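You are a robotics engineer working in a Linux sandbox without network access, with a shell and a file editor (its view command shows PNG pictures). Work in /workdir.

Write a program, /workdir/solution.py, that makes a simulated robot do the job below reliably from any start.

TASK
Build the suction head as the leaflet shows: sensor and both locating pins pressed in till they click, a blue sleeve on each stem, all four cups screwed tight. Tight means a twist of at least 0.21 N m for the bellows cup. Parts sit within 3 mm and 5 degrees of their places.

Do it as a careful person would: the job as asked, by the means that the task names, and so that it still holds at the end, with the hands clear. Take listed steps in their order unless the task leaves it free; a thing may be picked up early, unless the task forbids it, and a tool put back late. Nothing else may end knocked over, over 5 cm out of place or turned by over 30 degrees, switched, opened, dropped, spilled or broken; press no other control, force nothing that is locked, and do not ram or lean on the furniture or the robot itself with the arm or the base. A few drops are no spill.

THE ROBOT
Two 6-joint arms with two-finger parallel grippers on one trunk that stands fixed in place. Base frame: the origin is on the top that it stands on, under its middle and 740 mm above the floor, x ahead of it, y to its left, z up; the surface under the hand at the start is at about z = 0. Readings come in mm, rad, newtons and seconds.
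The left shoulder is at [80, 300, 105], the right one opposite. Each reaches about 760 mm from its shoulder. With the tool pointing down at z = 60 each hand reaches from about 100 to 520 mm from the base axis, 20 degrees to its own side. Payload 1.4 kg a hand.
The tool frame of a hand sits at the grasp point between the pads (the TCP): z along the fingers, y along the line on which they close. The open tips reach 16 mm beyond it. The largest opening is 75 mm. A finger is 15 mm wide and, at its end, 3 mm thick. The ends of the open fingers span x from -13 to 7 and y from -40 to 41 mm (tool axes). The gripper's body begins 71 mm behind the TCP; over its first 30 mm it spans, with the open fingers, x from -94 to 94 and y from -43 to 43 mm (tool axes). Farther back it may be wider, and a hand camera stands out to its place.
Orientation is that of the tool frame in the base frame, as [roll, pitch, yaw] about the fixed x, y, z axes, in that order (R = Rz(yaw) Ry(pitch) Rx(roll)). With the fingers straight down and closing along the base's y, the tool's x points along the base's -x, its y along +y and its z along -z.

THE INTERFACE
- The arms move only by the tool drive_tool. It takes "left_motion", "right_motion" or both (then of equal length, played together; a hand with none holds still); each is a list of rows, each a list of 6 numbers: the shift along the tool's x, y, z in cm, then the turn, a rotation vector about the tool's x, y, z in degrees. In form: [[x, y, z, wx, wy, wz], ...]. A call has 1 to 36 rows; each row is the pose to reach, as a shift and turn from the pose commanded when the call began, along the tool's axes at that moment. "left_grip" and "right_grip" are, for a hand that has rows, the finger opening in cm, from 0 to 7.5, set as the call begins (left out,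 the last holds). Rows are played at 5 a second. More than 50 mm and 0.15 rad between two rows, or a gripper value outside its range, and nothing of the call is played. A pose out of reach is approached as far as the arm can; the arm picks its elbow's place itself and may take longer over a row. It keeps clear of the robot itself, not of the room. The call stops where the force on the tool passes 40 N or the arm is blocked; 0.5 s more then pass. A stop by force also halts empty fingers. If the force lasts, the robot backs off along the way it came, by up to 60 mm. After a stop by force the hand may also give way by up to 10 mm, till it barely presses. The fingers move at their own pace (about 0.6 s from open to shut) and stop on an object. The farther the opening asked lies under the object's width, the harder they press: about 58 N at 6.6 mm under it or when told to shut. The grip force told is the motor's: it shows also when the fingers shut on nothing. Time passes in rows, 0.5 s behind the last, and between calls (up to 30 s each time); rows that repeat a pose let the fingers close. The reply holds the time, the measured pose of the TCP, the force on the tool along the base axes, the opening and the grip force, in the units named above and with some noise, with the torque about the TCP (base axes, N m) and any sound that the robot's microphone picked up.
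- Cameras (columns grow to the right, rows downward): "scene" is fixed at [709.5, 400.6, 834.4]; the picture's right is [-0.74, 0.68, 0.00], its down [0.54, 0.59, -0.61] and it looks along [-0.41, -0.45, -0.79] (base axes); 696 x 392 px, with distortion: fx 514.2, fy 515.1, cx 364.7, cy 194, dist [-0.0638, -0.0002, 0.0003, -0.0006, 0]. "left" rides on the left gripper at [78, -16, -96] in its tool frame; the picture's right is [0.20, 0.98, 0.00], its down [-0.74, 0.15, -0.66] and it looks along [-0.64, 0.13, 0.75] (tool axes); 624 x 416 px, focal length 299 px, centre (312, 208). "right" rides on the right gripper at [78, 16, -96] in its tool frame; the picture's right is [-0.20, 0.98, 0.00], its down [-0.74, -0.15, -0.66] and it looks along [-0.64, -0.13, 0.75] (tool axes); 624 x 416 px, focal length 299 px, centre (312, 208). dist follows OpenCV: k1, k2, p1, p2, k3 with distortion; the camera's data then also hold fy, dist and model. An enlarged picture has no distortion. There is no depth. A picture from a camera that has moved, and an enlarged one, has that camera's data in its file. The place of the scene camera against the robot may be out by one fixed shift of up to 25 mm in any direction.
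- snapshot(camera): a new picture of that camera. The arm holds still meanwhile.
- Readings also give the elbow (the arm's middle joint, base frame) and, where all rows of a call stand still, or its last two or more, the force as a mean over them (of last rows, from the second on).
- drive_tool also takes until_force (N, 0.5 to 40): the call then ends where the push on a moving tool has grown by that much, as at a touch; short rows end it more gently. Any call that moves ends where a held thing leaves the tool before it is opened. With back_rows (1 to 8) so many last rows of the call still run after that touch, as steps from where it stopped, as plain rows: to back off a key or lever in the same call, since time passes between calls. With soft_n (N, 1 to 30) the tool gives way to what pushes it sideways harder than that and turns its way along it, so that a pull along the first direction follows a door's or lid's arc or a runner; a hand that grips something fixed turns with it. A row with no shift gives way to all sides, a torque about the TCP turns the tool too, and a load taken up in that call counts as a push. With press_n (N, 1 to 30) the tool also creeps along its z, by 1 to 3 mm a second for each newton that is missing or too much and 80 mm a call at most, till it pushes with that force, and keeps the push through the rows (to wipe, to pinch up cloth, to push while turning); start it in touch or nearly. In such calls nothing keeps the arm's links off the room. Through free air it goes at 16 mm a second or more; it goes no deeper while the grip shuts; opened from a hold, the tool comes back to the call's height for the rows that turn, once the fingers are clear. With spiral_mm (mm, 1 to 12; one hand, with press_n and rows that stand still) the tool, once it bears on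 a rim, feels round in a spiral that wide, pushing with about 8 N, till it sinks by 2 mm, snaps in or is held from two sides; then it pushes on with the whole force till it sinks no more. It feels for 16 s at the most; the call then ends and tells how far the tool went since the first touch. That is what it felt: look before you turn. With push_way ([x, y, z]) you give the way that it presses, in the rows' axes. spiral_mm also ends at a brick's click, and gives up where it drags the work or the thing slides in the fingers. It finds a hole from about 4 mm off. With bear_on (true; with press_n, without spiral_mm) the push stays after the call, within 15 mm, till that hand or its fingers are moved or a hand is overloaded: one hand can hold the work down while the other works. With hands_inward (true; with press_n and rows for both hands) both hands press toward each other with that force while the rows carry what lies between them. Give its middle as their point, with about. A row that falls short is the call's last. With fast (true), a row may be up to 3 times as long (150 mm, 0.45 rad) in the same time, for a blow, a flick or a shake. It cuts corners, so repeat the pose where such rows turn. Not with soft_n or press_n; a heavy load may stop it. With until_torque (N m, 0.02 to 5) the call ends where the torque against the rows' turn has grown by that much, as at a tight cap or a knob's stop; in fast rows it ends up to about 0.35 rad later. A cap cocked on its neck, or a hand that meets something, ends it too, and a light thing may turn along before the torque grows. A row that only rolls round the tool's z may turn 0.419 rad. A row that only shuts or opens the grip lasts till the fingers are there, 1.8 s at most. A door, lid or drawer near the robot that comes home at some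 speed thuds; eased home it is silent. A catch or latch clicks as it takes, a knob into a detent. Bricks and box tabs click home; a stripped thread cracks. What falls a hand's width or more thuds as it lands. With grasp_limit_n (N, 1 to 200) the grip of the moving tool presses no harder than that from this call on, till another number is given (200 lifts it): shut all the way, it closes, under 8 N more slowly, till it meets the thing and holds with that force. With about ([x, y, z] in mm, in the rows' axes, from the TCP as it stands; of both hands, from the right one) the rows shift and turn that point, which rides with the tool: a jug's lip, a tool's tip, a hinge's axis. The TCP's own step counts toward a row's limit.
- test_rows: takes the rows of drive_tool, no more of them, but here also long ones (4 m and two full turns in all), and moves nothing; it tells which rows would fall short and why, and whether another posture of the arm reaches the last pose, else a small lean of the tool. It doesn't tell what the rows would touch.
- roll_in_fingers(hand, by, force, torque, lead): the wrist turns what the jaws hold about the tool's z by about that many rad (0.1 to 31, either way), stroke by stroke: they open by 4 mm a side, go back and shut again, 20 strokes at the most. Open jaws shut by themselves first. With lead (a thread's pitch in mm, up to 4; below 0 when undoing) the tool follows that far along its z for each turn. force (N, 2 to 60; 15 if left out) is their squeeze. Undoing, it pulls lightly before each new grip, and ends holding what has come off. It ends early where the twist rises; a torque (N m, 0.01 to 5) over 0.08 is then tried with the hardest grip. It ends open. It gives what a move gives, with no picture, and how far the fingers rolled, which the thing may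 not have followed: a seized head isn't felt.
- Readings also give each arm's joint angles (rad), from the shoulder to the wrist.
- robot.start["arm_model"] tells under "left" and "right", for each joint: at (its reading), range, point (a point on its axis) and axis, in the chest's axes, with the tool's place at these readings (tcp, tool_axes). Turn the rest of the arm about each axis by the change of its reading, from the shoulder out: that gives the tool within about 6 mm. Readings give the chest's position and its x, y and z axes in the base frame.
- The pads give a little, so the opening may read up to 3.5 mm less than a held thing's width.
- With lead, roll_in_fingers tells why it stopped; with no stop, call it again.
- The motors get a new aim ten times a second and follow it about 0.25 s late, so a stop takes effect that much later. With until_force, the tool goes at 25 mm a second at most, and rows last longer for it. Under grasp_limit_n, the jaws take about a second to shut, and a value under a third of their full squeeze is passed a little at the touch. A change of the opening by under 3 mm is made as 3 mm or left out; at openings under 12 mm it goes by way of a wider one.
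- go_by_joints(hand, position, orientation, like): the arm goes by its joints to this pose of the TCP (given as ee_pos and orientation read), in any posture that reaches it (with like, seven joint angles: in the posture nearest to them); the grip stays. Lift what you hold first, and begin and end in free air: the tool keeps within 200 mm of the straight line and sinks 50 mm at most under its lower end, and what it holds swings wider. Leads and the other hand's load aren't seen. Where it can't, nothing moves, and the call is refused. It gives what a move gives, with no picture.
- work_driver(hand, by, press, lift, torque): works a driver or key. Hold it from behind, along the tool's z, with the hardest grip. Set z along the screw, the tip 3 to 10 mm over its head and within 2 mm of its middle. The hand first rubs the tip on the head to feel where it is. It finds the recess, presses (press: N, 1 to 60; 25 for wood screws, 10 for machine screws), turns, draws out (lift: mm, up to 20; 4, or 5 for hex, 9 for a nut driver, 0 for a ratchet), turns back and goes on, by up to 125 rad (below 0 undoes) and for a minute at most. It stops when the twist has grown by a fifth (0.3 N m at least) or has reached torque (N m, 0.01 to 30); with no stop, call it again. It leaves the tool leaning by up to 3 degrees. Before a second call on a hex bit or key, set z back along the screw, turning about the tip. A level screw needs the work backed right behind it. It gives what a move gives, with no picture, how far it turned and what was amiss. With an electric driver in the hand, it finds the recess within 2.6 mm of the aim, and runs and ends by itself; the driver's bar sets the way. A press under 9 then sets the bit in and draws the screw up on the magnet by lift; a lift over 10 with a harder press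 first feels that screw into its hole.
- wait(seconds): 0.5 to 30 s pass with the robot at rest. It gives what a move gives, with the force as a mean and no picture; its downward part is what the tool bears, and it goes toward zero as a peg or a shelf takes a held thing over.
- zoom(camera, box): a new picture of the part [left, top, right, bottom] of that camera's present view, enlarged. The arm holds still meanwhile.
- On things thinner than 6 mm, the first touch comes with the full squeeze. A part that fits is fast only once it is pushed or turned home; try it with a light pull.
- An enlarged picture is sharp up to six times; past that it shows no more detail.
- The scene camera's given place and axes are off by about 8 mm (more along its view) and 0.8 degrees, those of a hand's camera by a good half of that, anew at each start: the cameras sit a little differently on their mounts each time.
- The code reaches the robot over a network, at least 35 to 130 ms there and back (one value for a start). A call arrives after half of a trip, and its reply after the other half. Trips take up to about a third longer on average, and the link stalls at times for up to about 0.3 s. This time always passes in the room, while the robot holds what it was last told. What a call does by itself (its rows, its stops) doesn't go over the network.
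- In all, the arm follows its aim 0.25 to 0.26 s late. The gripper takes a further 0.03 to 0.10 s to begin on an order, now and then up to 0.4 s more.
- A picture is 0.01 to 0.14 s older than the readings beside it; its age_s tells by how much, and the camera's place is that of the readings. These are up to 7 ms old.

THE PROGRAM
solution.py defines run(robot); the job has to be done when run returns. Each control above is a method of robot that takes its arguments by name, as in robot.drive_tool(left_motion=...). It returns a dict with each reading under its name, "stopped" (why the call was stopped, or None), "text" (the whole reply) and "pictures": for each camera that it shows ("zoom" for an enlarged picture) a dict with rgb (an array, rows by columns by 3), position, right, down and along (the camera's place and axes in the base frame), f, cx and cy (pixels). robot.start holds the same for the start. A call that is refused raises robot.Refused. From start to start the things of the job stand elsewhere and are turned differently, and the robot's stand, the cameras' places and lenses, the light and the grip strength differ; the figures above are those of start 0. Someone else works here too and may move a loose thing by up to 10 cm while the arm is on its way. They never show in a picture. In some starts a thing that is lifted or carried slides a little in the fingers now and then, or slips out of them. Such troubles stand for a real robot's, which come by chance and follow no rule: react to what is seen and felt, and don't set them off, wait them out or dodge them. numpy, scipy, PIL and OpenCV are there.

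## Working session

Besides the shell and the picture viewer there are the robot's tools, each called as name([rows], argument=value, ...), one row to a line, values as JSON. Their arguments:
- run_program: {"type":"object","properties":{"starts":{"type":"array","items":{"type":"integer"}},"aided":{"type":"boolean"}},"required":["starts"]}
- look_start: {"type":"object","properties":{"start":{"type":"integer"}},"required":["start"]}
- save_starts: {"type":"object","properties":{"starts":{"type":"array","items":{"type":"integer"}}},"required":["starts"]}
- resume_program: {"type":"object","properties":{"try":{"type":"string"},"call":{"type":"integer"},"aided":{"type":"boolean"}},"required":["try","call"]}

Start 0 reads:
t: 0.0
left_ee_pos: [397.5, 295.8, 104.9]
left_orientation: [-3.137, -0.012, -3.141]
left_contact_force: [-0.7, -0.3, 0.0]
left_wrist_torque: [-0.01, 0.01, -0.02]
left_width: 75.1
left_grip_force: 0.0
left_joint angles: [0.009, 0.44, 0.0, 1.368, 1.346, 1.566, 0.009]
left_elbow: [192.1, 299.1, 344.0]
right_ee_pos: [387.7, -220.0, 120.9]
right_orientation: [3.138, -0.028, -3.136]
right_contact_force: [-1.5, 0.4, 0.1]
right_wrist_torque: [0.0, 0.02, 0.0]
right_width: 75.1
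right_grip_force: 0.1
right_joint angles: [0.209, 0.45, 0.0, 1.292, 1.426, 1.562, 0.204]
right_elbow: [191.9, -271.9, 342.9]
chest position: [-0.1, -0.1, 104.8]
chest axes: [[1.0, 0.0, 0.0], [0.0, 1.0, 0.0], [0.0, 0.0, 1.0]]
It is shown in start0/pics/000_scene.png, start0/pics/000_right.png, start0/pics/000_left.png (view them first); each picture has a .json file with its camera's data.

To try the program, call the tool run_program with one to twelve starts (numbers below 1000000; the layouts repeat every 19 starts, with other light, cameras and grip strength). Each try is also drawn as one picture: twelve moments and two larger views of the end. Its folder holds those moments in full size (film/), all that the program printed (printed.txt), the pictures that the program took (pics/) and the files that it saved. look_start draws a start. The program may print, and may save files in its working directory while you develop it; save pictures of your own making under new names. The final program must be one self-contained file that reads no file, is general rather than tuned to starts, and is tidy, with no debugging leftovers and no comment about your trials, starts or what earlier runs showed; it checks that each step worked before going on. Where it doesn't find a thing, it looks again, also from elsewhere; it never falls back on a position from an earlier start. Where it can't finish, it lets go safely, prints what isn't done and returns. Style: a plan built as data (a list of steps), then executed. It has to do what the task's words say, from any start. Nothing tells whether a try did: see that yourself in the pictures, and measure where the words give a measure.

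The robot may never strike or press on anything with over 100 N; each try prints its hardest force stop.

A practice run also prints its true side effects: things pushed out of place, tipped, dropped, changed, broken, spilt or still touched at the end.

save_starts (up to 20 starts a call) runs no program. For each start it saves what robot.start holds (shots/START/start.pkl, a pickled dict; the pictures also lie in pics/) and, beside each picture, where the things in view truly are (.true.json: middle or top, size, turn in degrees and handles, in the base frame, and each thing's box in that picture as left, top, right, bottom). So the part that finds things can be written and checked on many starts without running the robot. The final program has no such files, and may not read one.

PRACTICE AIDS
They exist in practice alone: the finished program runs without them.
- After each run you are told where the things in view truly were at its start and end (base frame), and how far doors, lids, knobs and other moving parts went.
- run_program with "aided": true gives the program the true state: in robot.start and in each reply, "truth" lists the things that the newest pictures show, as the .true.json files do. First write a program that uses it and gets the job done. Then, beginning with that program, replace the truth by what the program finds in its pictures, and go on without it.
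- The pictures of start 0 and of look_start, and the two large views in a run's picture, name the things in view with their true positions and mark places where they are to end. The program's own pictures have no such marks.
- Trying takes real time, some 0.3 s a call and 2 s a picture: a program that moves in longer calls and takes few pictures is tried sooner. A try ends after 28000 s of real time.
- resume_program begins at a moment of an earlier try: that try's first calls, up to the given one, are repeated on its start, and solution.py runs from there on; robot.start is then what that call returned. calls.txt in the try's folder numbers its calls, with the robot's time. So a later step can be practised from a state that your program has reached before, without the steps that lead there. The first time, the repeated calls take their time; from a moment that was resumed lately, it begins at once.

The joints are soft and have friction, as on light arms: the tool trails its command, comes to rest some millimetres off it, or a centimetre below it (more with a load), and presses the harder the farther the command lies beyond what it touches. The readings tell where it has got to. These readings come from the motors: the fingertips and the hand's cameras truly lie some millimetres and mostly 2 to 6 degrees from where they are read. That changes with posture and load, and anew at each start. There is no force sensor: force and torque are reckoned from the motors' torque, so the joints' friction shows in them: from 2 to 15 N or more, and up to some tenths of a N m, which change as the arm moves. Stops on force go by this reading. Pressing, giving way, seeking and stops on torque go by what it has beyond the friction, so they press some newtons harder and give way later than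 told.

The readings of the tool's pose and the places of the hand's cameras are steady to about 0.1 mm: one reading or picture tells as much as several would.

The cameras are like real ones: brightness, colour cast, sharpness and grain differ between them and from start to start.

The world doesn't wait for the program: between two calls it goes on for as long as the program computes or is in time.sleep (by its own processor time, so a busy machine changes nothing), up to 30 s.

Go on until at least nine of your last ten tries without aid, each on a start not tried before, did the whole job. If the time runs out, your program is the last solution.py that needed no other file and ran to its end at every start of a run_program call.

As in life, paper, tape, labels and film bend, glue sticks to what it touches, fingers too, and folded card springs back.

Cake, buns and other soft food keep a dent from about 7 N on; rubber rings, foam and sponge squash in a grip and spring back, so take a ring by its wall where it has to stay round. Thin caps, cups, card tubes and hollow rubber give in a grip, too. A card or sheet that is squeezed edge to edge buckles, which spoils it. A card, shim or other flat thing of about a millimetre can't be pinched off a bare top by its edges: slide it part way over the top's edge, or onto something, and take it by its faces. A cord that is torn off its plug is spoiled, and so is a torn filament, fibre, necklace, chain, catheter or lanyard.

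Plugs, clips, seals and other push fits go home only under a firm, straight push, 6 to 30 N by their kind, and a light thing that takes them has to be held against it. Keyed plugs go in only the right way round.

```bash
cd /workdir; ls -laR . | head -50; cat start0/pics/*.json; nproc; python3 -c "import cv2, scipy, numpy; print(cv2.__version__, scipy.__version__, numpy.__version__)"
```

```text
.:
total 16
drwxr-xr-x  4 agent agent 4096 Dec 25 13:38 .
drwxr-xr-x 22 root  root  4096 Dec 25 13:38 ..
drwxr-xr-x  2 agent agent 4096 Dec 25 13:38 pics
drwxr-xr-x  3 agent agent 4096 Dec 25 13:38 start0

./pics:
total 8
drwxr-xr-x 2 agent agent 4096 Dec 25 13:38 .
drwxr-xr-x 4 agent agent 4096 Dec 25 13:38 ..

./start0:
total 12
drwxr-xr-x 3 agent agent 4096 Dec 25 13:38 .
drwxr-xr-x 4 agent agent 4096 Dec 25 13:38 ..
drwxr-xr-x 2 agent agent 4096 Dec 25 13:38 pics

./start0/pics:
total 1012
drwxr-xr-x 2 agent agent   4096 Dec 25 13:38 .
drwxr-xr-x 3 agent agent   4096 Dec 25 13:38 ..
-rw-r--r-- 1 agent agent    196 Jan  1  1970 000_left.json
-rw-r--r-- 1 agent agent 275158 Jan  1  1970 000_left.png
-rw-r--r-- 1 agent agent    198 Jan  1  1970 000_right.json
-rw-r--r-- 1 agent agent 356640 Jan  1  1970 000_right.png
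-rw-r--r-- 1 agent agent    275 Jan  1  1970 000_scene.json
-rw-r--r-- 1 agent agent 374664 Jan  1  1970 000_scene.png
{"position": [322.0, 278.9, 202.1], "right": [-0.2026, 0.9793, -0.0035], "down": [0.7477, 0.1569, 0.6453], "along": [0.6324, 0.1281, -0.7639], "f": 299.0, "cx": 312.0, "cy": 208.0, "age_s": 0.041}{"position": [312.2, -205.5, 219.8], "right": [0.1981, 0.9802, -0.0039], "down": [0.7579, -0.1507, 0.6346], "along": [0.6214, -0.1286, -0.7728], "f": 299.0, "cx": 312.0, "cy": 208.0, "age_s": 0.035}{"position": [709.5, 400.6, 834.4], "right": [-0.7366, 0.6763, 0.0], "down": [0.5376, 0.5856, -0.6067], "along": [-0.4103, -0.4469, -0.7949], "f": 514.2, "cx": 364.7, "cy": 194.0, "fy": 515.1, "dist": [-0.0638, -0.0002, 0.0003, -0.0006, 0], "model": "radial", "age_s": 0.041}2
4.12.0 1.16.1 2.3.5
```

View /workdir/start0/pics/000_scene.png

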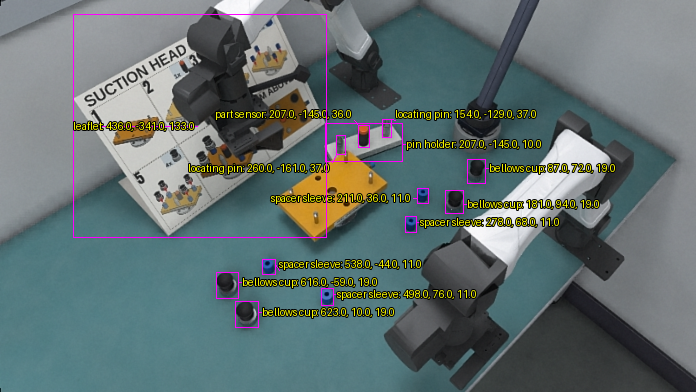

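View /workdir/start0/pics/000_right.png

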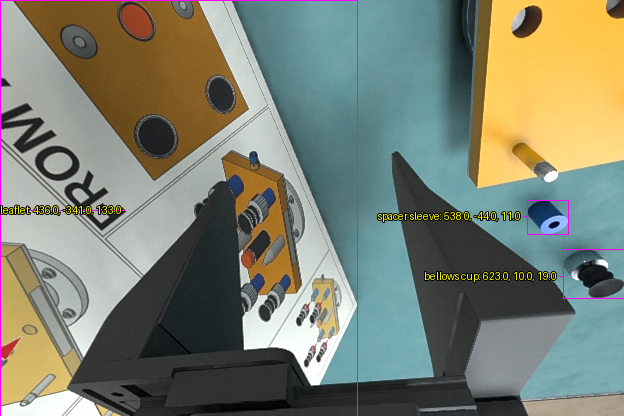

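View /workdir/start0/pics/000_left.png

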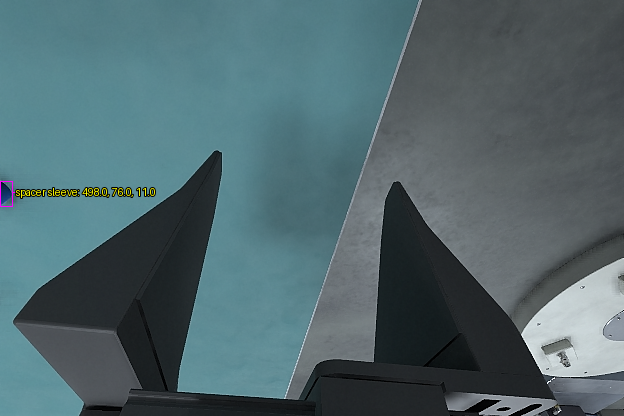

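save_starts(starts=[0,1,2,3,4,5,6,7,8,9,10,11,12,13,14,15,16,17,18])

```text
shots/0: start.pkl, pics/000_scene.true.json, pics/000_right.true.json, pics/000_left.true.json
shots/1: start.pkl, pics/000_scene.true.json, pics/000_right.true.json, pics/000_left.true.json
shots/2: start.pkl, pics/000_scene.true.json, pics/000_right.true.json, pics/000_left.true.json
shots/3: start.pkl, pics/000_scene.true.json, pics/000_right.true.json, pics/000_left.true.json
shots/4: start.pkl, pics/000_scene.true.json, pics/000_right.true.json, pics/000_left.true.json
shots/5: start.pkl, pics/000_scene.true.json, pics/000_right.true.json, pics/000_left.true.json
shots/6: start.pkl, pics/000_scene.true.json, pics/000_right.true.json, pics/000_left.true.json
shots/7: start.pkl, pics/000_scene.true.json, pics/000_right.true.json, pics/000_left.true.json
shots/8: start.pkl, pics/000_scene.true.json, pics/000_right.true.json, pics/000_left.true.json
shots/9: start.pkl, pics/000_scene.true.json, pics/000_right.true.json, pics/000_left.true.json
shots/10: start.pkl, pics/000_scene.true.json, pics/000_right.true.json, pics/000_left.true.json
shots/11: start.pkl, pics/000_scene.true.json, pics/000_right.true.json, pics/000_left.true.json
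shots/12: start.pkl, pics/000_scene.true.json, pics/000_right.true.json, pics/000_left.true.json
shots/13: start.pkl, pics/000_scene.true.json, pics/000_right.true.json, pics/000_left.true.json
shots/14: start.pkl, pics/000_scene.true.json, pics/000_right.true.json, pics/000_left.true.json
shots/15: start.pkl, pics/000_scene.true.json, pics/000_right.true.json, pics/000_left.true.json
shots/16: start.pkl, pics/000_scene.true.json, pics/000_right.true.json, pics/000_left.true.json
shots/17: start.pkl, pics/000_scene.true.json, pics/000_right.true.json, pics/000_left.true.json
shots/18: start.pkl, pics/000_scene.true.json, pics/000_right.true.json, pics/000_left.true.json
```

```bash
cd /workdir; ls -la shots/0 shots/0/pics; cat shots/0/pics/000_scene.true.json; echo; python3 -c "
import pickle
d=pickle.load(open('shots/0/start.pkl','rb'))
for k,v in d.items():
    if k=='pictures':
        for c,p in v.items(): print(c,{a:(b.shape if hasattr(b,'shape') and b.ndim>1 else b) for a,b in p.items()})
    else: print(k,':',v)
"
```

```text
shots/0:
total 2340
drwxr-xr-x  3 agent agent    4096 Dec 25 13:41 .
drwxr-xr-x 21 agent agent    4096 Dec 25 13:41 ..
drwxr-xr-x  2 agent agent    4096 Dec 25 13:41 pics
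-rw-r--r--  1 agent agent 2380756 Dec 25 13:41 start.pkl

shots/0/pics:
total 1044
drwxr-xr-x 2 agent agent   4096 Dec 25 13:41 .
drwxr-xr-x 3 agent agent   4096 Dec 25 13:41 ..
-rw-r--r-- 1 agent agent    196 Jan  1  1970 000_left.json
-rw-r--r-- 1 agent agent 289996 Jan  1  1970 000_left.png
-rw-r--r-- 1 agent agent   1841 Jan  1  1970 000_left.true.json
-rw-r--r-- 1 agent agent    198 Jan  1  1970 000_right.json
-rw-r--r-- 1 agent agent 369937 Jan  1  1970 000_right.png
-rw-r--r-- 1 agent agent   1898 Jan  1  1970 000_right.true.json
-rw-r--r-- 1 agent agent    275 Jan  1  1970 000_scene.json
-rw-r--r-- 1 agent agent 370348 Jan  1  1970 000_scene.png
-rw-r--r-- 1 agent agent   2190 Jan  1  1970 000_scene.true.json
{"time_s": 0.0, "things": [{"name": "spacer sleeve", "centre": [498.0, 76.0, 11.0], "size": [21.0, 21.0, 22.0], "yaw": 171.0, "tilt": 0, "foot_top_z": [0.0, 22.0], "box": [321, 288, 333, 305]}, {"name": "spacer sleeve", "centre": [538.0, -44.0, 11.0], "size": [21.0, 21.0, 22.0], "yaw": -178.0, "tilt": 0, "foot_top_z": [0.0, 22.0], "box": [262, 259, 275, 274]}, {"name": "spacer sleeve", "centre": [278.0, 68.0, 11.0], "size": [21.0, 21.0, 22.0], "yaw": -176.0, "tilt": 0, "foot_top_z": [0.0, 22.0], "box": [405, 216, 416, 232]}, {"name": "spacer sleeve", "centre": [211.0, 36.0, 11.0], "size": [21.0, 21.0, 22.0], "yaw": -164.0, "tilt": 0, "foot_top_z": [0.0, 22.0], "box": [417, 188, 428, 203]}, {"name": "bellows cup", "centre": [623.0, 10.0, 19.0], "size": [32.0, 32.0, 37.0], "yaw": 122.0, "tilt": 0, "foot_top_z": [0.0, 37.0], "box": [235, 301, 258, 327]}, {"name": "bellows cup", "centre": [616.0, -59.0, 19.0], "size": [32.0, 32.0, 37.0], "yaw": 78.0, "tilt": 0, "foot_top_z": [0.0, 37.0], "box": [216, 272, 238, 298]}, {"name": "bellows cup", "centre": [181.0, 94.0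, 19.0], "size": [32.0, 32.0, 37.0], "yaw": 69.0, "tilt": 0, "foot_top_z": [0.0, 37.0], "box": [445, 190, 463, 213]}, {"name": "bellows cup", "centre": [87.0, 72.0, 19.0], "size": [32.0, 32.0, 37.0], "yaw": 54.0, "tilt": 0, "foot_top_z": [0.0, 37.0], "box": [467, 159, 485, 183]}, {"name": "locating pin", "centre": [260.0, -161.0, 37.0], "size": [18.0, 18.0, 58.0], "yaw": 73.0, "tilt": 0, "foot_top_z": [8.0, 66.0], "box": [336, 135, 345, 154]}, {"name": "locating pin", "centre": [154.0, -129.0, 37.0], "size": [18.0, 18.0, 58.0], "yaw": 73.0, "tilt": 0, "foot_top_z": [8.0, 66.0], "box": [382, 119, 391, 137]}, {"name": "part sensor", "centre": [207.0, -145.0, 36.0], "size": [24.0, 24.0, 56.0], "yaw": 73.0, "tilt": 0, "foot_top_z": [8.0, 64.0], "box": [358, 125, 369, 147]}, {"name": "leaflet", "centre": [436.0, -341.0, 133.0], "size": [420.0, 193.0, 265.0], "yaw": -177.0, "tilt": 0, "foot_top_z": [0.0, 265.0], "box": [73, 14, 326, 237]}, {"name": "pin holder", "centre": [207.0, -145.0, 10.0], "size": [160.0, 56.0, 20.0], "yaw": 163.0, "tilt": 0, "foot_top_z": [0.0, 20.0], "box": [325, 123, 402, 161]}]}
stopped : None
text : t: 0.0
left_ee_pos: [397.5, 295.8, 104.9]
left_orientation: [-3.137, -0.012, -3.141]
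left_contact_force: [-0.7, -0.3, 0.0]
left_wrist_torque: [-0.01, 0.01, -0.02]
left_width: 75.1
left_grip_force: 0.0
left_joint angles: [0.009, 0.44, 0.0, 1.368, 1.346, 1.566, 0.009]
left_elbow: [192.1, 299.1, 344.0]
right_ee_pos: [387.7, -220.0, 120.9]
right_orientation: [3.138, -0.028, -3.136]
right_contact_force: [-1.5, 0.4, 0.1]
right_wrist_torque: [0.0, 0.02, 0.0]
right_width: 75.1
right_grip_force: 0.1
right_joint angles: [0.209, 0.45, 0.0, 1.292, 1.426, 1.562, 0.204]
right_elbow: [191.9, -271.9, 342.9]
chest position: [-0.1, -0.1, 104.8]
chest axes: [[1.0, 0.0, 0.0], [0.0, 1.0, 0.0], [0.0, 0.0, 1.0]]
t : 0.0
left_ee_pos : [397.5, 295.8, 104.9]
left_orientation : [-3.137, -0.012, -3.141]
left_contact_force : [-0.7, -0.3, 0.0]
left_wrist_torque : [-0.01, 0.01, -0.02]
left_width : 75.1
left_grip_force : 0.0
left_joint angles : [0.009, 0.44, 0.0, 1.368, 1.346, 1.566, 0.009]
left_elbow : [192.1, 299.1, 344.0]
right_ee_pos : [387.7, -220.0, 120.9]
right_orientation : [3.138, -0.028, -3.136]
right_contact_force : [-1.5, 0.4, 0.1]
right_wrist_torque : [0.0, 0.02, 0.0]
right_width : 75.1
right_grip_force : 0.1
right_joint angles : [0.209, 0.45, 0.0, 1.292, 1.426, 1.562, 0.204]
right_elbow : [191.9, -271.9, 342.9]
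chest position : [-0.1, -0.1, 104.8]
chest axes : [[1.0, 0.0, 0.0], [0.0, 1.0, 0.0], [0.0, 0.0, 1.0]]
scene {'position': array([709.5, 400.6, 834.4]), 'right': array([-0.7366,  0.6763,  0.    ]), 'down': array([ 0.5376,  0.5856, -0.6067]), 'along': array([-0.4103, -0.4469, -0.7949]), 'f': 514.2, 'cx': 364.7, 'cy': 194.0, 'fy': 515.1, 'dist': array([-0.0638, -0.0002,  0.0003, -0.0006,  0.    ]), 'model': 'radial', 'age_s': 0.041, 'rgb': (392, 696, 3)}
right {'position': array([ 312.2, -205.5,  219.8]), 'right': array([ 0.1981,  0.9802, -0.0039]), 'down': array([ 0.7579, -0.1507,  0.6346]), 'along': array([ 0.6214, -0.1286, -0.7728]), 'f': 299.0, 'cx': 312.0, 'cy': 208.0, 'age_s': 0.035, 'rgb': (416, 624, 3)}
left {'position': array([322. , 278.9, 202.1]), 'right': array([-0.2026,  0.9793, -0.0035]), 'down': array([0.7477, 0.1569, 0.6453]), 'along': array([ 0.6324,  0.1281, -0.7639]), 'f': 299.0, 'cx': 312.0, 'cy': 208.0, 'age_s': 0.041, 'rgb': (416, 624, 3)}
arm_model : {'left': {'at': [0.00838, 0.43965, 0.0, 1.36851, 1.34617, 1.56539, 0.00803], 'range': [[-2.58309, 3.01942], [-1.53589, 2.05949], [0.0, 0.0], [0.03491, 3.05433], [-1.53589, 1.53589], [0.03491, 3.10669], [-2.05949, 2.05949]], 'point': [[60.0, 300.0, -40.9], [80.0, 299.8, 0.0], [80.0, 299.8, 0.0], [192.3, 298.9, 238.9], [444.6, 296.8, 239.7], [483.1, 296.5, 165.2], [443.2, 296.6, 130.4]], 'axis': [[0.0, 0.0, -1.0], [0.0084, 1.0, 0.0], [0.0, 0.0, 0.0], [0.0084, 1.0, 0.0], [0.0084, 1.0, 0.0], [0.9999, -0.0084, -0.0127], [0.0127, 0.0053, 0.9999]], 'slides': [False, False, False, False, False, False, False], 'tcp': [397.5, 295.9, 0.0], 'tool_axes': [[-0.9999, 0.0003, 0.0127], [0.0003, 1.0, -0.0053], [-0.0127, -0.0053, -0.9999]]}, 'right': {'at': [0.20874, 0.45099, 0.0, 1.29137, 1.42593, 1.56207, 0.20385], 'range':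 [[-2.58309, 3.01942], [-1.53589, 2.05949], [0.0, 0.0], [0.03491, 3.05433], [-1.53589, 1.53589], [0.03491, 3.10669], [-2.05949, 2.05949]], 'point': [[60.0, -300.0, -40.9], [79.6, -295.8, 0.0], [79.6, -295.8, 0.0], [192.1, -272.0, 237.6], [438.3, -219.9, 254.9], [475.0, -212.1, 179.9], [435.4, -220.2, 145.7]], 'axis': [[0.0, 0.0, 1.0], [-0.2072, 0.9783, 0.0], [0.0, 0.0, 0.0], [-0.2072, 0.9783, 0.0], [-0.2072, 0.9783, 0.0], [-0.978, -0.2071, 0.0268], [-0.028, 0.0029, -0.9996]], 'slides': [False, False, False, False, False, False, False], 'tcp': [387.7, -220.0, 15.9], 'tool_axes': [[-0.9996, -0.0048, 0.028], [-0.0047, 1.0, 0.003], [-0.028, 0.0029, -0.9996]]}}
```

```bash
cd /workdir; mkdir -p v; python3 -c "
import pickle,numpy as np,cv2
ims=[]
for s in range(19):
    d=pickle.load(open(f'shots/{s}/start.pkl','rb'))
    im=d['pictures']['scene']['rgb'][:,:,::-1].copy()
    cv2.putText(im,str(s),(10,30),0,1,(0,0,255),2)
    ims.append(im)
ims.append(ims[0]*0)
for k in range(0,20,6):
    l=ims[k:k+6]
    while len(l)<6:l.append(ims[0]*0)
    cv2.imwrite(f'v/sc{k}.png',np.vstack([np.hstack(l[i:i+2]) for i in (0,2,4)]))
"
```

```text
(no output)
```

View /workdir/v/sc0.png

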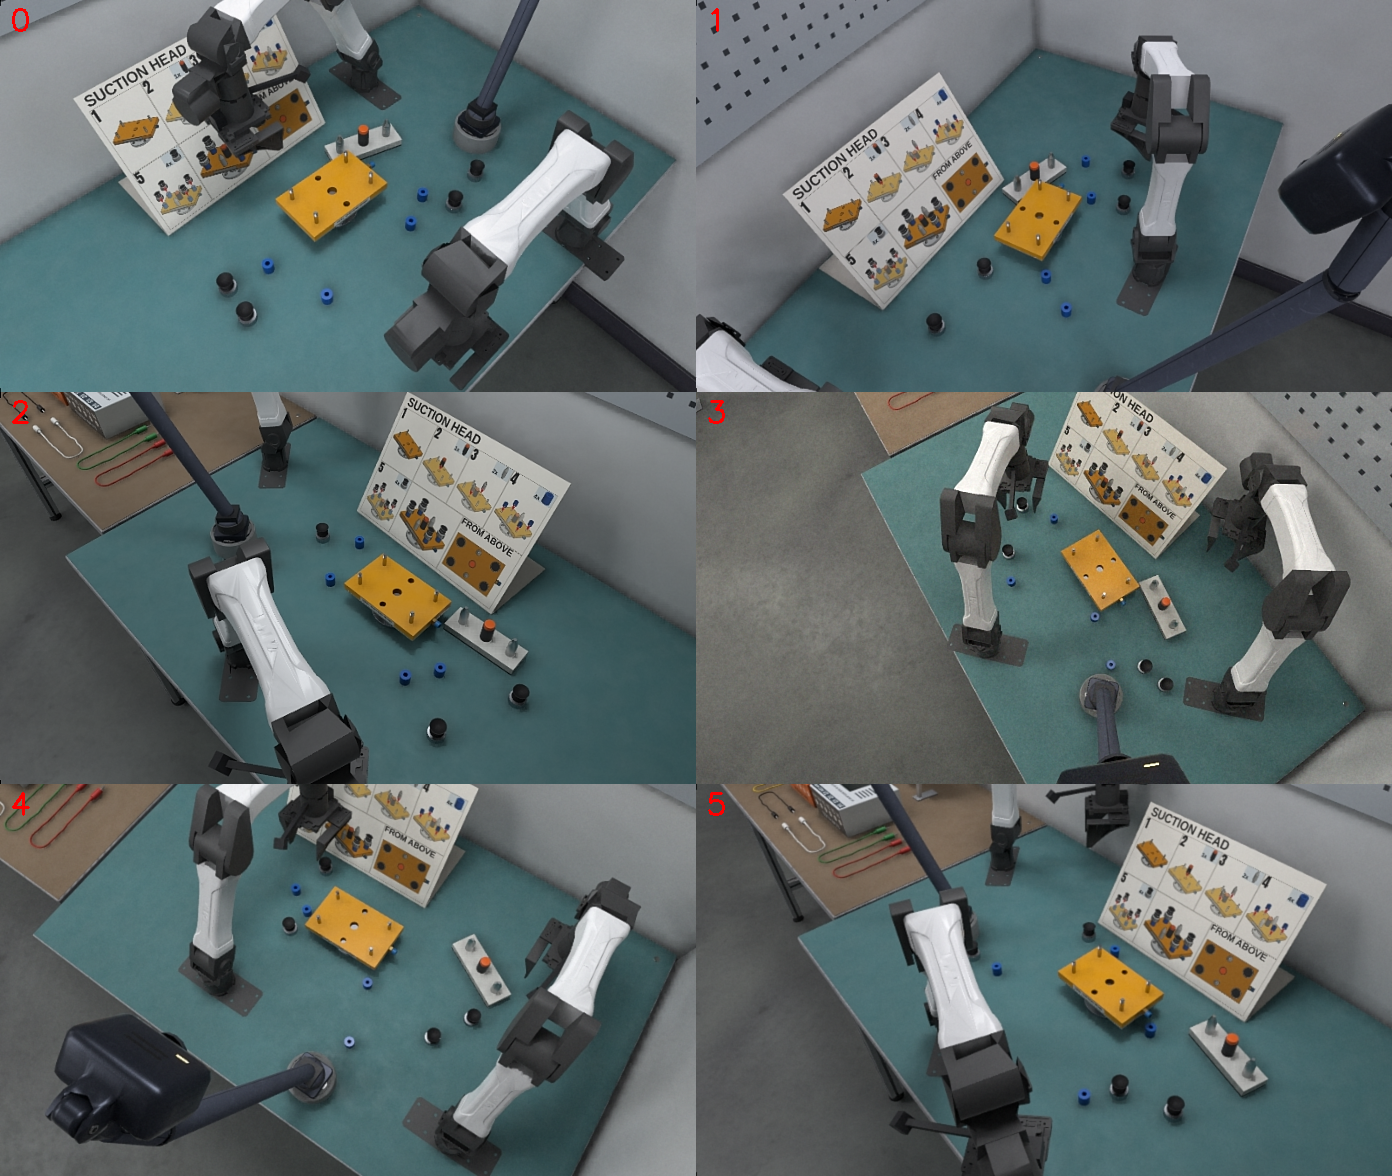

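View /workdir/v/sc6.png

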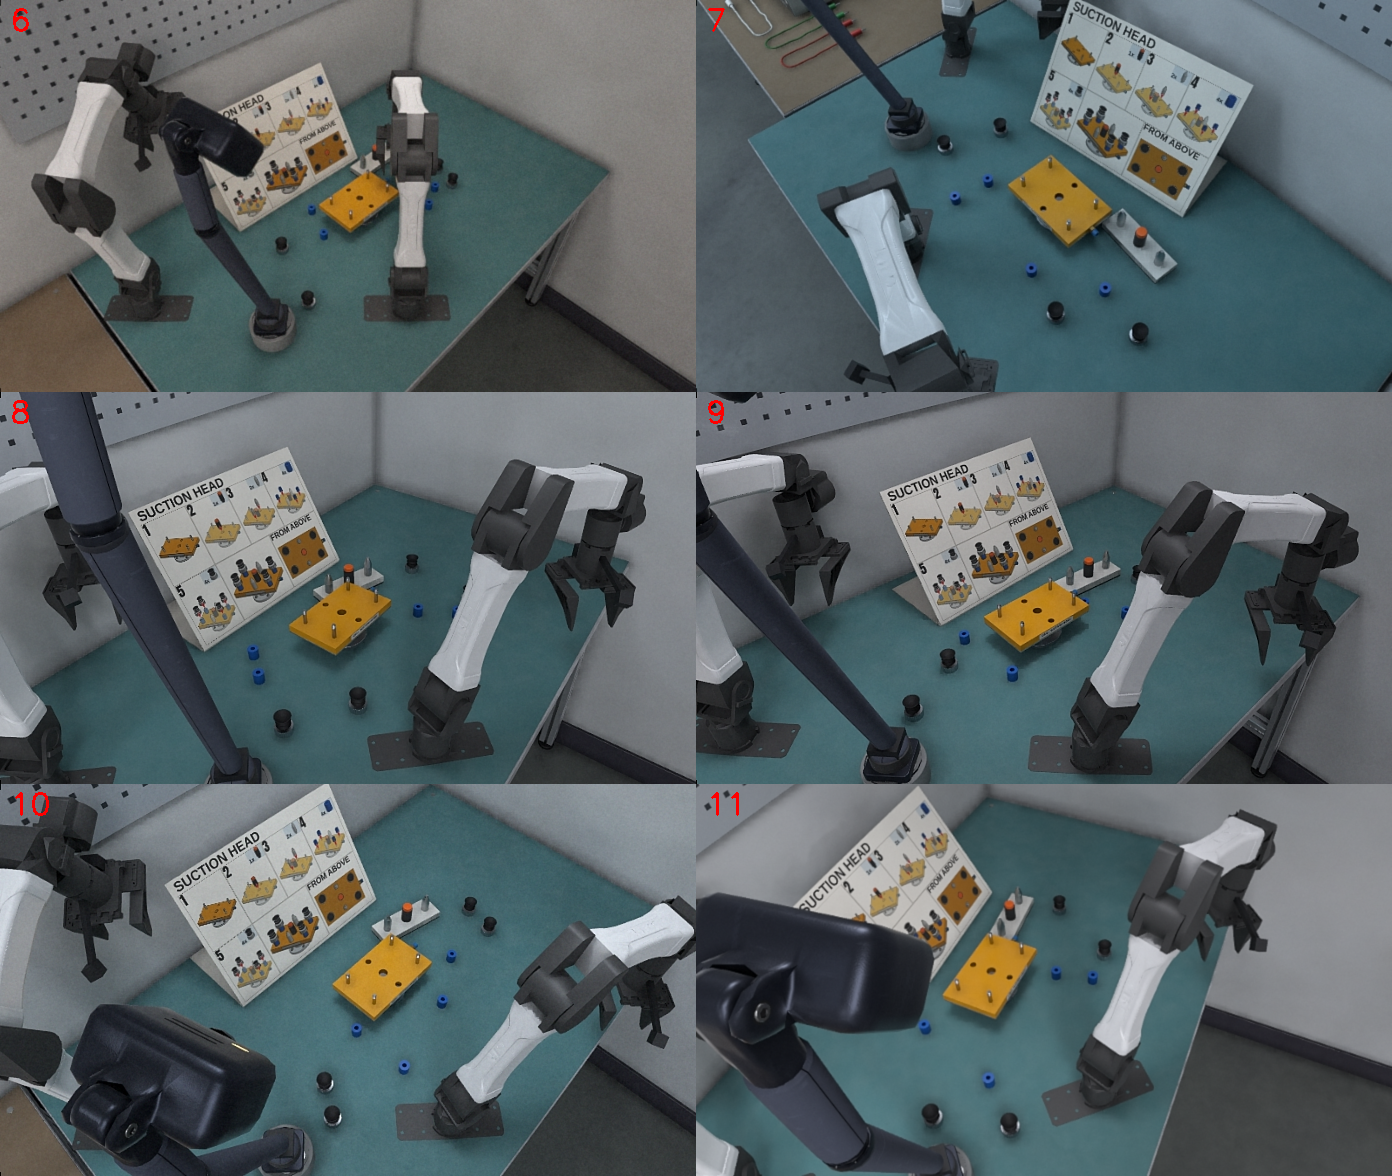

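View /workdir/v/sc12.png

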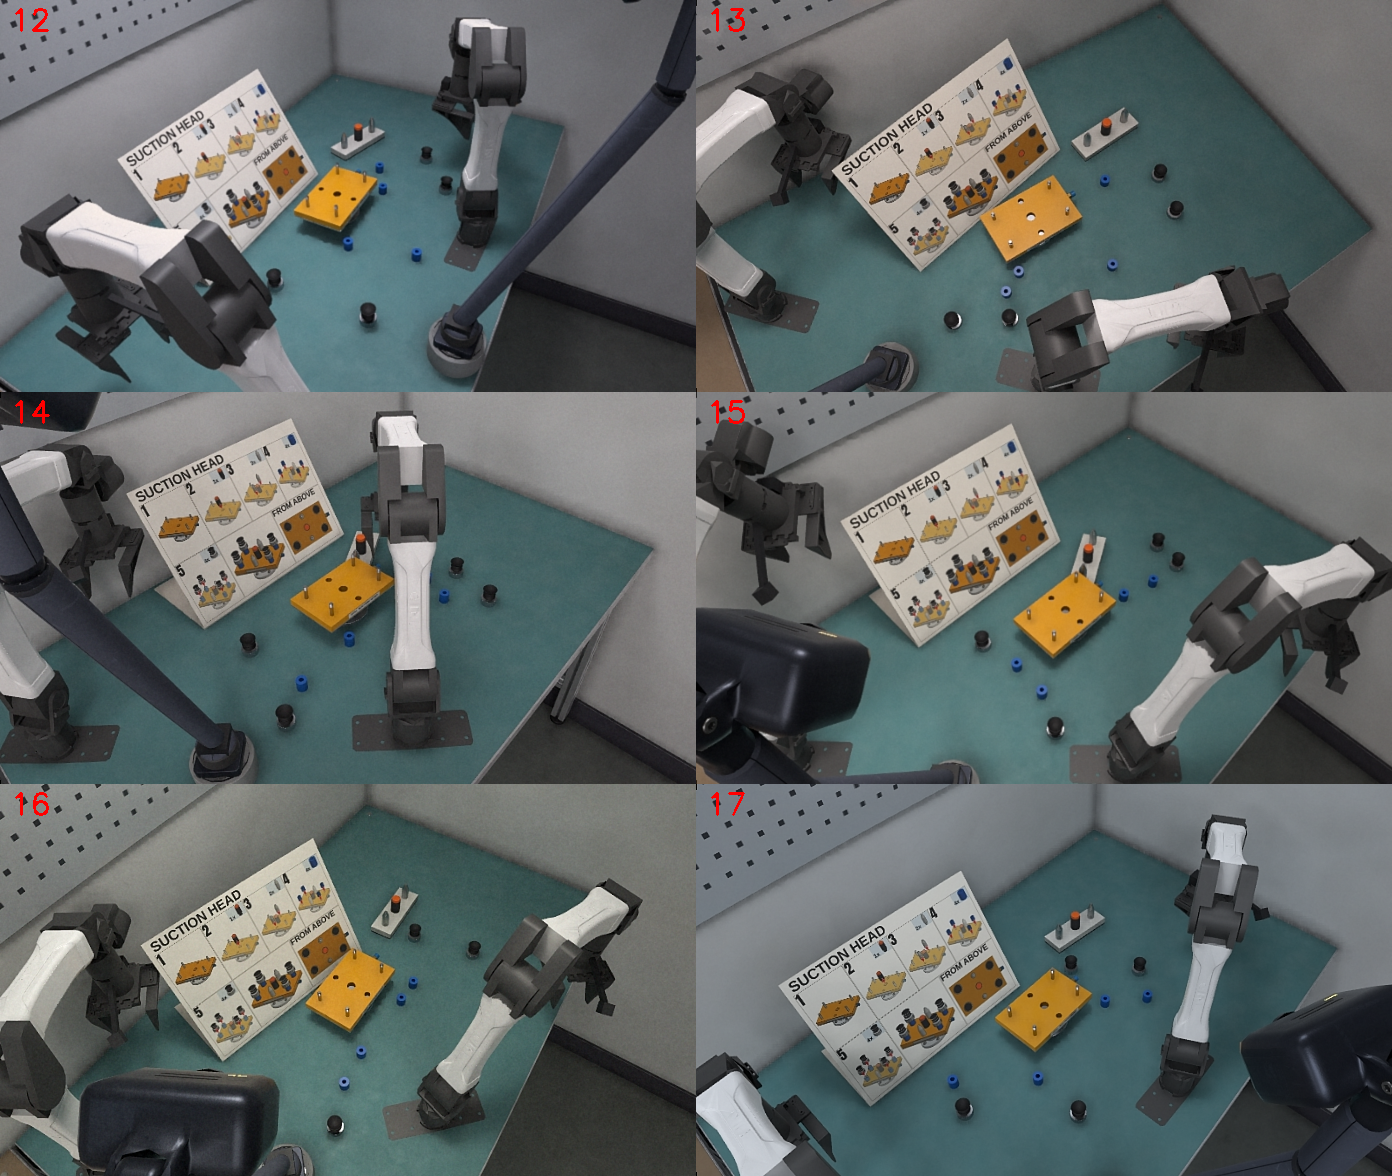

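```bash
cd /workdir; python3 -c "
import pickle,json,numpy as np
for s in range(19):
    d=pickle.load(open(f'shots/{s}/start.pkl','rb'))
    t=json.load(open(f'shots/{s}/pics/000_scene.true.json'))['things']
    print(s,'L',d['left_ee_pos'],np.round(d['left_orientation'],2),'R',d['right_ee_pos'],np.round(d['right_orientation'],2),'cam',d['pictures']['scene']['position'],d['pictures']['scene']['rgb'].shape, d['pictures']['scene']['f'], d['pictures']['left']['f'],d['pictures']['right']['f'], d['arm_model']['left']['point'][0], d['arm_model']['right']['point'][0],d['chest position'])
    print('   ',' '.join(f\"{x['name'].split()[-1]}({x['centre'][0]:.0f},{x['centre'][1]:.0f}\"+(f\",y{x['yaw']:.0f}\" if x['name'] in('leaflet','pin holder') else '')+')' for x in t))
"; cat shots/0/pics/000_right.true.json; python3 -c "import matplotlib; print(matplotlib.__version__)"; pip list 2>/dev/null
```

```text
0 L [397.5, 295.8, 104.9] [-3.14 -0.01 -3.14] R [387.7, -220.0, 120.9] [ 3.14 -0.03 -3.14] cam [709.5 400.6 834.4] (392, 696, 3) 514.2 299.0 299.0 [60.0, 300.0, -40.9] [60.0, -300.0, -40.9] [-0.1, -0.1, 104.8]
    sleeve(498,76) sleeve(538,-44) sleeve(278,68) sleeve(211,36) cup(623,10) cup(616,-59) cup(181,94) cup(87,72) pin(260,-161) pin(154,-129) sensor(207,-145) leaflet(436,-341,y-177) holder(207,-145,y163)
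1 L [398.2, 296.0, 118.6] [-3.14 -0.01  3.14] R [159.4, -541.9, 123.3] [-3.13 -0.    3.14] cam [-59.7 320.9 921.6] (392, 696, 3) 514.2 299.0 299.0 [60.0, 300.0, -40.9] [60.0, -300.0, -40.9] [-0.0, -0.0, 104.9]
    sleeve(245,-185) sleeve(172,-136) sleeve(320,-530) sleeve(255,-426) cup(366,-139) cup(379,14) cup(177,-436) cup(211,-547) pin(418,-363) pin(384,-468) sensor(401,-416) holder(401,-416,y-108)
2 L [299.7, 242.3, 293.9] [-3.    0.48 -3.11] R [188.5, -628.7, 118.6] [-3.13 -0.    3.14] cam [ 282.9 -852.9  856.1] (392, 696, 3) 514.2 299.0 299.0 [60.0, 300.0, -40.9] [60.0, -300.0, -40.9] [0.0, 0.2, 105.0]
    sleeve(222,-119) sleeve(286,-8) sleeve(368,-359) sleeve(434,-344) cup(200,16) cup(415,-467) cup(570,-404) pin(490,-239) pin(570,-313) sensor(530,-276) leaflet(490,12,y-49)
3 L [396.4, 295.6, 116.7] [-3.13 -0.02  3.14] R [386.5, -220.9, 122.5] [ 3.14 -0.03 -3.14] cam [-66.4  80.4 982.6] (392, 696, 3) 394.6 299.0 299.0 [60.0, 300.0, -40.9] [60.0, -300.0, -40.9] [0.2, -0.0, 104.7]
    sleeve(232,283) sleeve(436,216) sleeve(79,-10) sleeve(188,51) cup(309,311) cup(454,311) cup(60,-147) cup(93,-92) pin(298,-79) pin(208,-142) sensor(253,-111) holder(253,-111,y-145) leaflet(578,48,y-123)
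4 L [397.4, 295.8, 108.8] [-3.14 -0.01 -3.14] R [396.7, -295.6, 121.1] [ 3.14 -0.03  3.14] cam [ -87.8 -171.8 1036.5] (392, 696, 3) 500.3 299.0 299.0 [60.0, 300.0, -40.9] [60.0, -300.0, -40.9] [0.1, 0.1, 105.0]
    sleeve(307,236) sleeve(338,291) sleeve(105,-21) sleeve(235,20) cup(251,243) cup(426,267) cup(294,-210) cup(212,-161) pin(430,-124) pin(374,-219) sensor(402,-171) holder(402,-171,y-120) leaflet(566,223,y-90)
5 L [297.4, 243.4, 138.1] [-3.14 -0.02  3.14] R [187.6, -628.5, 118.4] [-3.13 -0.01  3.14] cam [ 321.6 -925.7  797.1] (392, 696, 3) 514.2 299.0 299.0 [60.0, 300.0, -40.9] [60.0, -300.0, -40.9] [-0.1, -0.0, 105.0]
    sleeve(115,-125) sleeve(371,-52) sleeve(320,-431) sleeve(441,-274) cup(52,-77) cup(311,4) cup(381,-412) cup(474,-448) pin(553,-276) pin(609,-371) sensor(581,-324) leaflet(548,-19,y-44)
6 L [299.8, 242.7, 293.3] [-3.    0.48 -3.11] R [395.6, -296.0, 123.2] [ 3.14 -0.04  3.14] cam [-587.1 -182.8 1046.6] (392, 696, 3) 514.2 299.0 299.0 [60.0, 300.0, -40.9] [60.0, -300.0, -40.9] [-0.2, 0.1, 105.2]
    sleeve(273,-99) sleeve(360,-63) sleeve(377,-381) sleeve(445,-405) cup(231,4) cup(70,-73) cup(463,-456) cup(525,-422) pin(520,-202) pin(599,-279) sensor(559,-241) holder(559,-241,y-44) leaflet(503,33,y-47)
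7 L [296.8, 243.3, 140.9] [-3.14 -0.02  3.14] R [188.2, -628.3, 118.4] [-3.13 -0.    3.14] cam [ 384.3 -775.6  906.3] (392, 696, 3) 514.2 299.0 299.0 [60.0, 300.0, -40.9] [60.0, -300.0, -40.9] [0.0, 0.0, 105.0]
    sleeve(201,-129) sleeve(139,-178) sleeve(314,-334) sleeve(456,-367) cup(211,18) cup(91,-41) cup(367,-420) cup(517,-451) pin(485,-225) pin(557,-308) sensor(521,-266) leaflet(502,9,y-36)
8 L [296.2, 243.5, 145.8] [-3.14 -0.02  3.14] R [188.7, -628.3, 117.9] [-3.13 -0.    3.14] cam [-450.5  -99.8  694.4] (392, 696, 3) 514.2 299.0 299.0 [60.0, 300.0, -40.9] [60.0, -300.0, -40.9] [-0.0, -0.0, 105.1]
    sleeve(251,-24) sleeve(319,-12) sleeve(376,-442) sleeve(398,-361) cup(127,-66) cup(158,-196) cup(570,-387) pin(487,-178) pin(540,-274) sensor(513,-226) leaflet(560,0,y-46)
9 L [296.8, 239.1, 122.7] [-3.13  0.    3.13] R [188.0, -628.6, 118.1] [-3.13 -0.01  3.14] cam [-453.6 -259.9  719.7] (392, 696, 3) 514.2 299.0 299.0 [60.0, 300.0, -40.9] [60.0, -300.0, -40.9] [0.0, 0.1, 105.0]
    sleeve(226,-154) sleeve(322,-45) sleeve(443,-289) sleeve(417,-380) cup(247,-29) cup(128,9) cup(553,-417) pin(509,-256) pin(580,-340) sensor(544,-298) leaflet(586,-51,y-41)
10 L [300.6, 242.4, 294.1] [-3.    0.48 -3.11] R [188.5, -628.1, 118.0] [-3.14 -0.    3.14] cam [-247.5 -149.4  929.3] (392, 696, 3) 514.2 299.0 299.0 [60.0, 300.0, -40.9] [60.0, -300.0, -40.9] [0.1, -0.1, 104.9]
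    sleeve(165,-223) sleeve(251,-133) sleeve(312,-317) sleeve(430,-352) cup(136,-69) cup(69,-83) cup(508,-450) cup(572,-415) pin(509,-213) pin(567,-306) sensor(538,-259) leaflet(535,23,y-45)
11 L [297.1, 243.0, 133.4] [-3.14 -0.02  3.14] R [188.3, -628.5, 119.2] [-3.13 -0.    3.14] cam [-320.1  -95.   853.1] (392, 696, 3) 514.5 299.0 299.0 [60.0, 300.0, -40.9] [60.0, -300.0, -40.9] [0.2, 0.2, 104.9]
    sleeve(149,-120) sleeve(307,-35) sleeve(302,-394) sleeve(342,-326) cup(49,-129) cup(114,-9) cup(359,-447) cup(530,-407) pin(489,-251) pin(574,-320) sensor(531,-286) leaflet(558,-62,y-42)
12 L [397.5, 296.3, 125.3] [-3.14 -0.01 -3.14] R [159.7, -540.1, 124.6] [-3.14 -0.    3.14] cam [-81.2 534.  782.5] (392, 696, 3) 500.1 299.0 299.0 [60.0, 300.0, -40.9] [60.0, -300.0, -40.9] [-0.1, 0.1, 105.0]
    sleeve(148,-184) sleeve(292,-149) sleeve(306,-356) sleeve(351,-433) cup(169,5) cup(372,12) cup(169,-429) cup(259,-529) pin(472,-465) pin(440,-571) sensor(456,-518) holder(456,-518,y-106)
13 L [299.6, 242.4, 125.5] [-3.13 -0.01  3.14] R [160.2, -542.4, 127.0] [-3.13 -0.    3.14] cam [  -9.7 -350.7 1046.5] (392, 696, 3) 514.2 299.0 299.0 [60.0, 300.0, -40.9] [60.0, -300.0, -40.9] [0.1, -0.0, 105.0]
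    sleeve(201,-177) sleeve(249,-192) sleeve(308,-381) sleeve(500,-329) cup(151,-199) cup(120,-88) cup(460,-494) cup(543,-447) pin(581,-270) pin(664,-342) sensor(623,-306) leaflet(433,-17,y-32)
14 L [297.3, 243.7, 135.2] [-3.14 -0.02 -3.14] R [397.1, -295.8, 121.0] [ 3.14 -0.03 -3.14] cam [-431.1 -221.3  776.2] (392, 696, 3) 514.2 299.0 299.0 [60.0, 300.0, -40.9] [60.0, -300.0, -40.9] [0.1, 0.1, 105.0]
    sleeve(263,-201) sleeve(161,-112) sleeve(373,-405) sleeve(435,-376) cup(84,-90) cup(252,-8) cup(361,-497) cup(456,-445) pin(475,-221) pin(581,-248) sensor(528,-234) holder(528,-234,y-14) leaflet(535,19,y-43)
15 L [299.9, 242.8, 293.5] [-3.    0.48 -3.11] R [188.4, -628.0, 117.7] [-3.14 -0.    3.14] cam [-263.  -182.2  920.2] (392, 696, 3) 514.2 299.0 299.0 [60.0, 300.0, -40.9] [60.0, -300.0, -40.9] [0.0, -0.1, 105.0]
    sleeve(196,-147) sleeve(255,-95) sleeve(473,-392) sleeve(432,-322) cup(119,-174) cup(306,-22) cup(587,-414) cup(525,-453) pin(475,-232) pin(582,-258) sensor(528,-245) leaflet(517,34,y-44)
16 L [297.3, 243.6, 138.0] [-3.14 -0.02  3.14] R [188.2, -628.5, 118.9] [-3.13 -0.    3.14] cam [-228.9 -107.2  927.8] (392, 696, 3) 479.3 299.0 299.0 [60.0, 300.0, -40.9] [60.0, -300.0, -40.9] [-0.0, 0.1, 105.0]
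    sleeve(218,-185) sleeve(156,-136) sleeve(329,-302) sleeve(368,-341) cup(71,-103) cup(425,-510) cup(509,-383) pin(553,-318) pin(635,-391) sensor(594,-354) leaflet(456,-16,y-57)
17 L [398.2, 295.2, 115.8] [-3.13 -0.01  3.14] R [188.0, -628.7, 119.0] [-3.13 -0.    3.14] cam [-116.6  220.6  943. ] (392, 696, 3) 514.2 299.0 299.0 [60.0, 300.0, -40.9] [60.0, -300.0, -40.9] [0.0, 0.0, 104.8]
    sleeve(404,0) sleeve(277,-118) sleeve(229,-436) sleeve(295,-363) cup(166,-113) cup(339,28) cup(293,-493) cup(421,-391) pin(502,-442) pin(489,-551) sensor(495,-496) holder(495,-496,y-97) leaflet(582,-66,y-92)
18 L [396.7, 295.7, 114.8] [-3.13 -0.02 -3.14] R [397.2, -296.3, 120.6] [ 3.14 -0.03  3.14] cam [-393.7 1020.8  787.9] (392, 696, 3) 514.2 299.0 299.0 [60.0, 300.0, -40.9] [60.0, -300.0, -40.9] [-0.1, -0.0, 105.1]
    sleeve(353,398) sleeve(207,326) sleeve(147,101) sleeve(226,30) cup(231,470) cup(297,490) cup(143,47) pin(413,131) pin(445,26) sensor(429,79) leaflet(594,286,y-89) holder(429,79,y-73)
{"time_s": 0.0, "things": [{"name": "spacer sleeve", "centre": [498.0, 76.0, 11.0], "size": [21.0, 21.0, 22.0], "yaw": 171.0, "tilt": 0, "foot_top_z": [0.0, 22.0]}, {"name": "spacer sleeve", "centre": [538.0, -44.0, 11.0], "size": [21.0, 21.0, 22.0], "yaw": -178.0, "tilt": 0, "foot_top_z": [0.0, 22.0], "box": [527, 200, 568, 234]}, {"name": "spacer sleeve", "centre": [278.0, 68.0, 11.0], "size": [21.0, 21.0, 22.0], "yaw": -176.0, "tilt": 0, "foot_top_z": [0.0, 22.0]}, {"name": "spacer sleeve", "centre": [211.0, 36.0, 11.0], "size": [21.0, 21.0, 22.0], "yaw": -164.0, "tilt": 0, "foot_top_z": [0.0, 22.0]}, {"name": "bellows cup", "centre": [623.0, 10.0, 19.0], "size": [32.0, 32.0, 37.0], "yaw": 122.0, "tilt": 0, "foot_top_z": [0.0, 37.0], "box": [563, 249, 624, 298]}, {"name": "bellows cup",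 "centre": [616.0, -59.0, 19.0], "size": [32.0, 32.0, 37.0], "yaw": 78.0, "tilt": 0, "foot_top_z": [0.0, 37.0]}, {"name": "bellows cup", "centre": [181.0, 94.0, 19.0], "size": [32.0, 32.0, 37.0], "yaw": 69.0, "tilt": 0, "foot_top_z": [0.0, 37.0]}, {"name": "bellows cup", "centre": [87.0, 72.0, 19.0], "size": [32.0, 32.0, 37.0], "yaw": 54.0, "tilt": 0, "foot_top_z": [0.0, 37.0]}, {"name": "locating pin", "centre": [260.0, -161.0, 37.0], "size": [18.0, 18.0, 58.0], "yaw": 73.0, "tilt": 0, "foot_top_z": [8.0, 66.0]}, {"name": "locating pin", "centre": [154.0, -129.0, 37.0], "size": [18.0, 18.0, 58.0], "yaw": 73.0, "tilt": 0, "foot_top_z": [8.0, 66.0]}, {"name": "part sensor", "centre": [207.0, -145.0, 36.0], "size": [24.0, 24.0, 56.0], "yaw": 73.0, "tilt": 0, "foot_top_z": [8.0, 64.0]}, {"name": "leaflet", "centre": [436.0, -341.0, 133.0], "size": [420.0, 193.0, 265.0], "yaw": -177.0, "tilt": 0, "foot_top_z": [0.0, 265.0], "box": [0, 0, 357, 416]}, {"name": "pin holder", "centre": [207.0, -145.0, 10.0], "size": [160.0, 56.0, 20.0], "yaw": 163.0, "tilt": 0, "foot_top_z": [0.0, 20.0]}]}Traceback (most recent call last):
  File "<string>", line 1, in <module>
    import matplotlib; print(matplotlib.__version__)
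    ^^^^^^^^^^^^^^^^^
ModuleNotFoundError: No module named 'matplotlib'
```

```bash
cd /workdir; cat > maps.py <<'E'
import pickle,json,numpy as np,cv2
def things(s):
    out={}
    for c in ('scene','left','right'):
        for x in json.load(open(f'shots/{s}/pics/000_{c}.true.json'))['things']:
            out[(x['name'],tuple(x['centre']))]=x
    return list(out.values())
def back(p,uv,z):
    K=np.array([[p['f'],0,p['cx']],[0,p.get('fy',p['f']),p['cy']],[0,0,1]])
    n=cv2.undistortPoints(np.array(uv,float).reshape(-1,1,2),K,np.array(p.get('dist',np.zeros(5)),float)).reshape(-1,2)
    d=n[:,:1]*p['right']+n[:,1:]*p['down']+p['along']
    return p['position']+d*((z-p['position'][2])/d[:,2:])
if __name__=='__main__':
  ims=[]
  for s in range(19):
    d=pickle.load(open(f'shots/{s}/start.pkl','rb'))
    im=np.full((400,400,3),255,np.uint8)
    sc=0.3
    P=lambda x,y:(int(200-y*sc),int(330-x*sc))
    for sy in (300,-300):
        cv2.circle(im,P(60,sy),12,(0,0,0),-1); cv2.circle(im,P(60,sy),int(500*sc),(200,200,200),1)
    cv2.circle(im,P(0,0),10,(90,90,90),-1)
    for x in things(s):
        c=x['centre'];n=x['name']
        if n in('leaflet','pin holder'):
            a=np.radians(x['yaw']);R=np.array([[np.cos(a),-np.sin(a)],[np.sin(a),np.cos(a)]])
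            pts=[P(*(c[:2]+R@np.array([i*x['size'][0]/2,j*x['size'][1]/2]))) for i,j in((1,1),(1,-1),(-1,-1),(-1,1))]
            cv2.polylines(im,[np.array(pts)],True,(0,128,0),1)
        else:
            col={'spacer sleeve':(255,0,0),'bellows cup':(0,0,0),'locating pin':(128,128,128),'part sensor':(0,100,255)}[n]
            cv2.circle(im,P(*c[:2]),int(x['size'][0]/2*sc)+1,col,-1)
    p=d['pictures']['scene'];h=cv2.cvtColor(p['rgb'],cv2.COLOR_RGB2HSV)
    m=((h[...,0]>12)&(h[...,0]<28)&(h[...,1]>170)&(h[...,2]>120)).astype(np.uint8)
    n,l,st,_=cv2.connectedComponentsWithStats(m);k=1+np.argmax(st[1:,4])
    w=back(p,np.argwhere(l==k)[:,::-1],60)
    r=cv2.minAreaRect(w[:,:2].astype(np.float32));print(s,np.round(r[0]),np.round(r[1]),round(r[2]),len(things(s)))
    cv2.polylines(im,[np.array([P(*q) for q in cv2.boxPoints(r)])],True,(0,180,255),2)
    for hnd in('left','right'):
        cv2.drawMarker(im,P(*d[hnd+'_ee_pos'][:2]),(0,0,255))
    cv2.putText(im,str(s),(10,30),0,1,(0,0,255),2);cv2.rectangle(im,(0,0),(399,399),(0,0,0))
    ims.append(im)
  ims.append(ims[0]*0)
  cv2.imwrite('v/maps.png',np.vstack([np.hstack(ims[i:i+5]) for i in range(0,20,5)]))
E
python3 maps.py
```

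```text
0 [351. -82.] [186. 116.] 1 13
1 [ 306. -292.] [191. 115.] 90 12
2 [ 354. -215.] [114. 182.] 45 11
3 [300.  66.] [175. 112.] 45 13
4 [300. 118.] [112. 175.] 0 13
5 [ 352. -192.] [118. 183.] 46 12
6 [ 356. -172.] [117. 189.] 46 13
7 [ 349. -220.] [111. 176.] 45 12
8 [ 345. -164.] [118. 191.] 46 11
9 [ 360. -167.] [115. 184.] 46 11
10 [ 361. -209.] [114. 186.] 46 12
11 [ 356. -211.] [117. 191.] 45 12
12 [ 366. -219.] [184. 114.] 90 12
13 [ 360. -203.] [106. 176.] 45 12
14 [ 370. -211.] [125. 199.] 46 13
15 [ 345. -185.] [115. 187.] 45 12
16 [ 347. -196.] [115. 184.] 46 11
17 [ 348. -249.] [113. 187.] 1 13
18 [342. 222.] [115. 185.] 2 12
```

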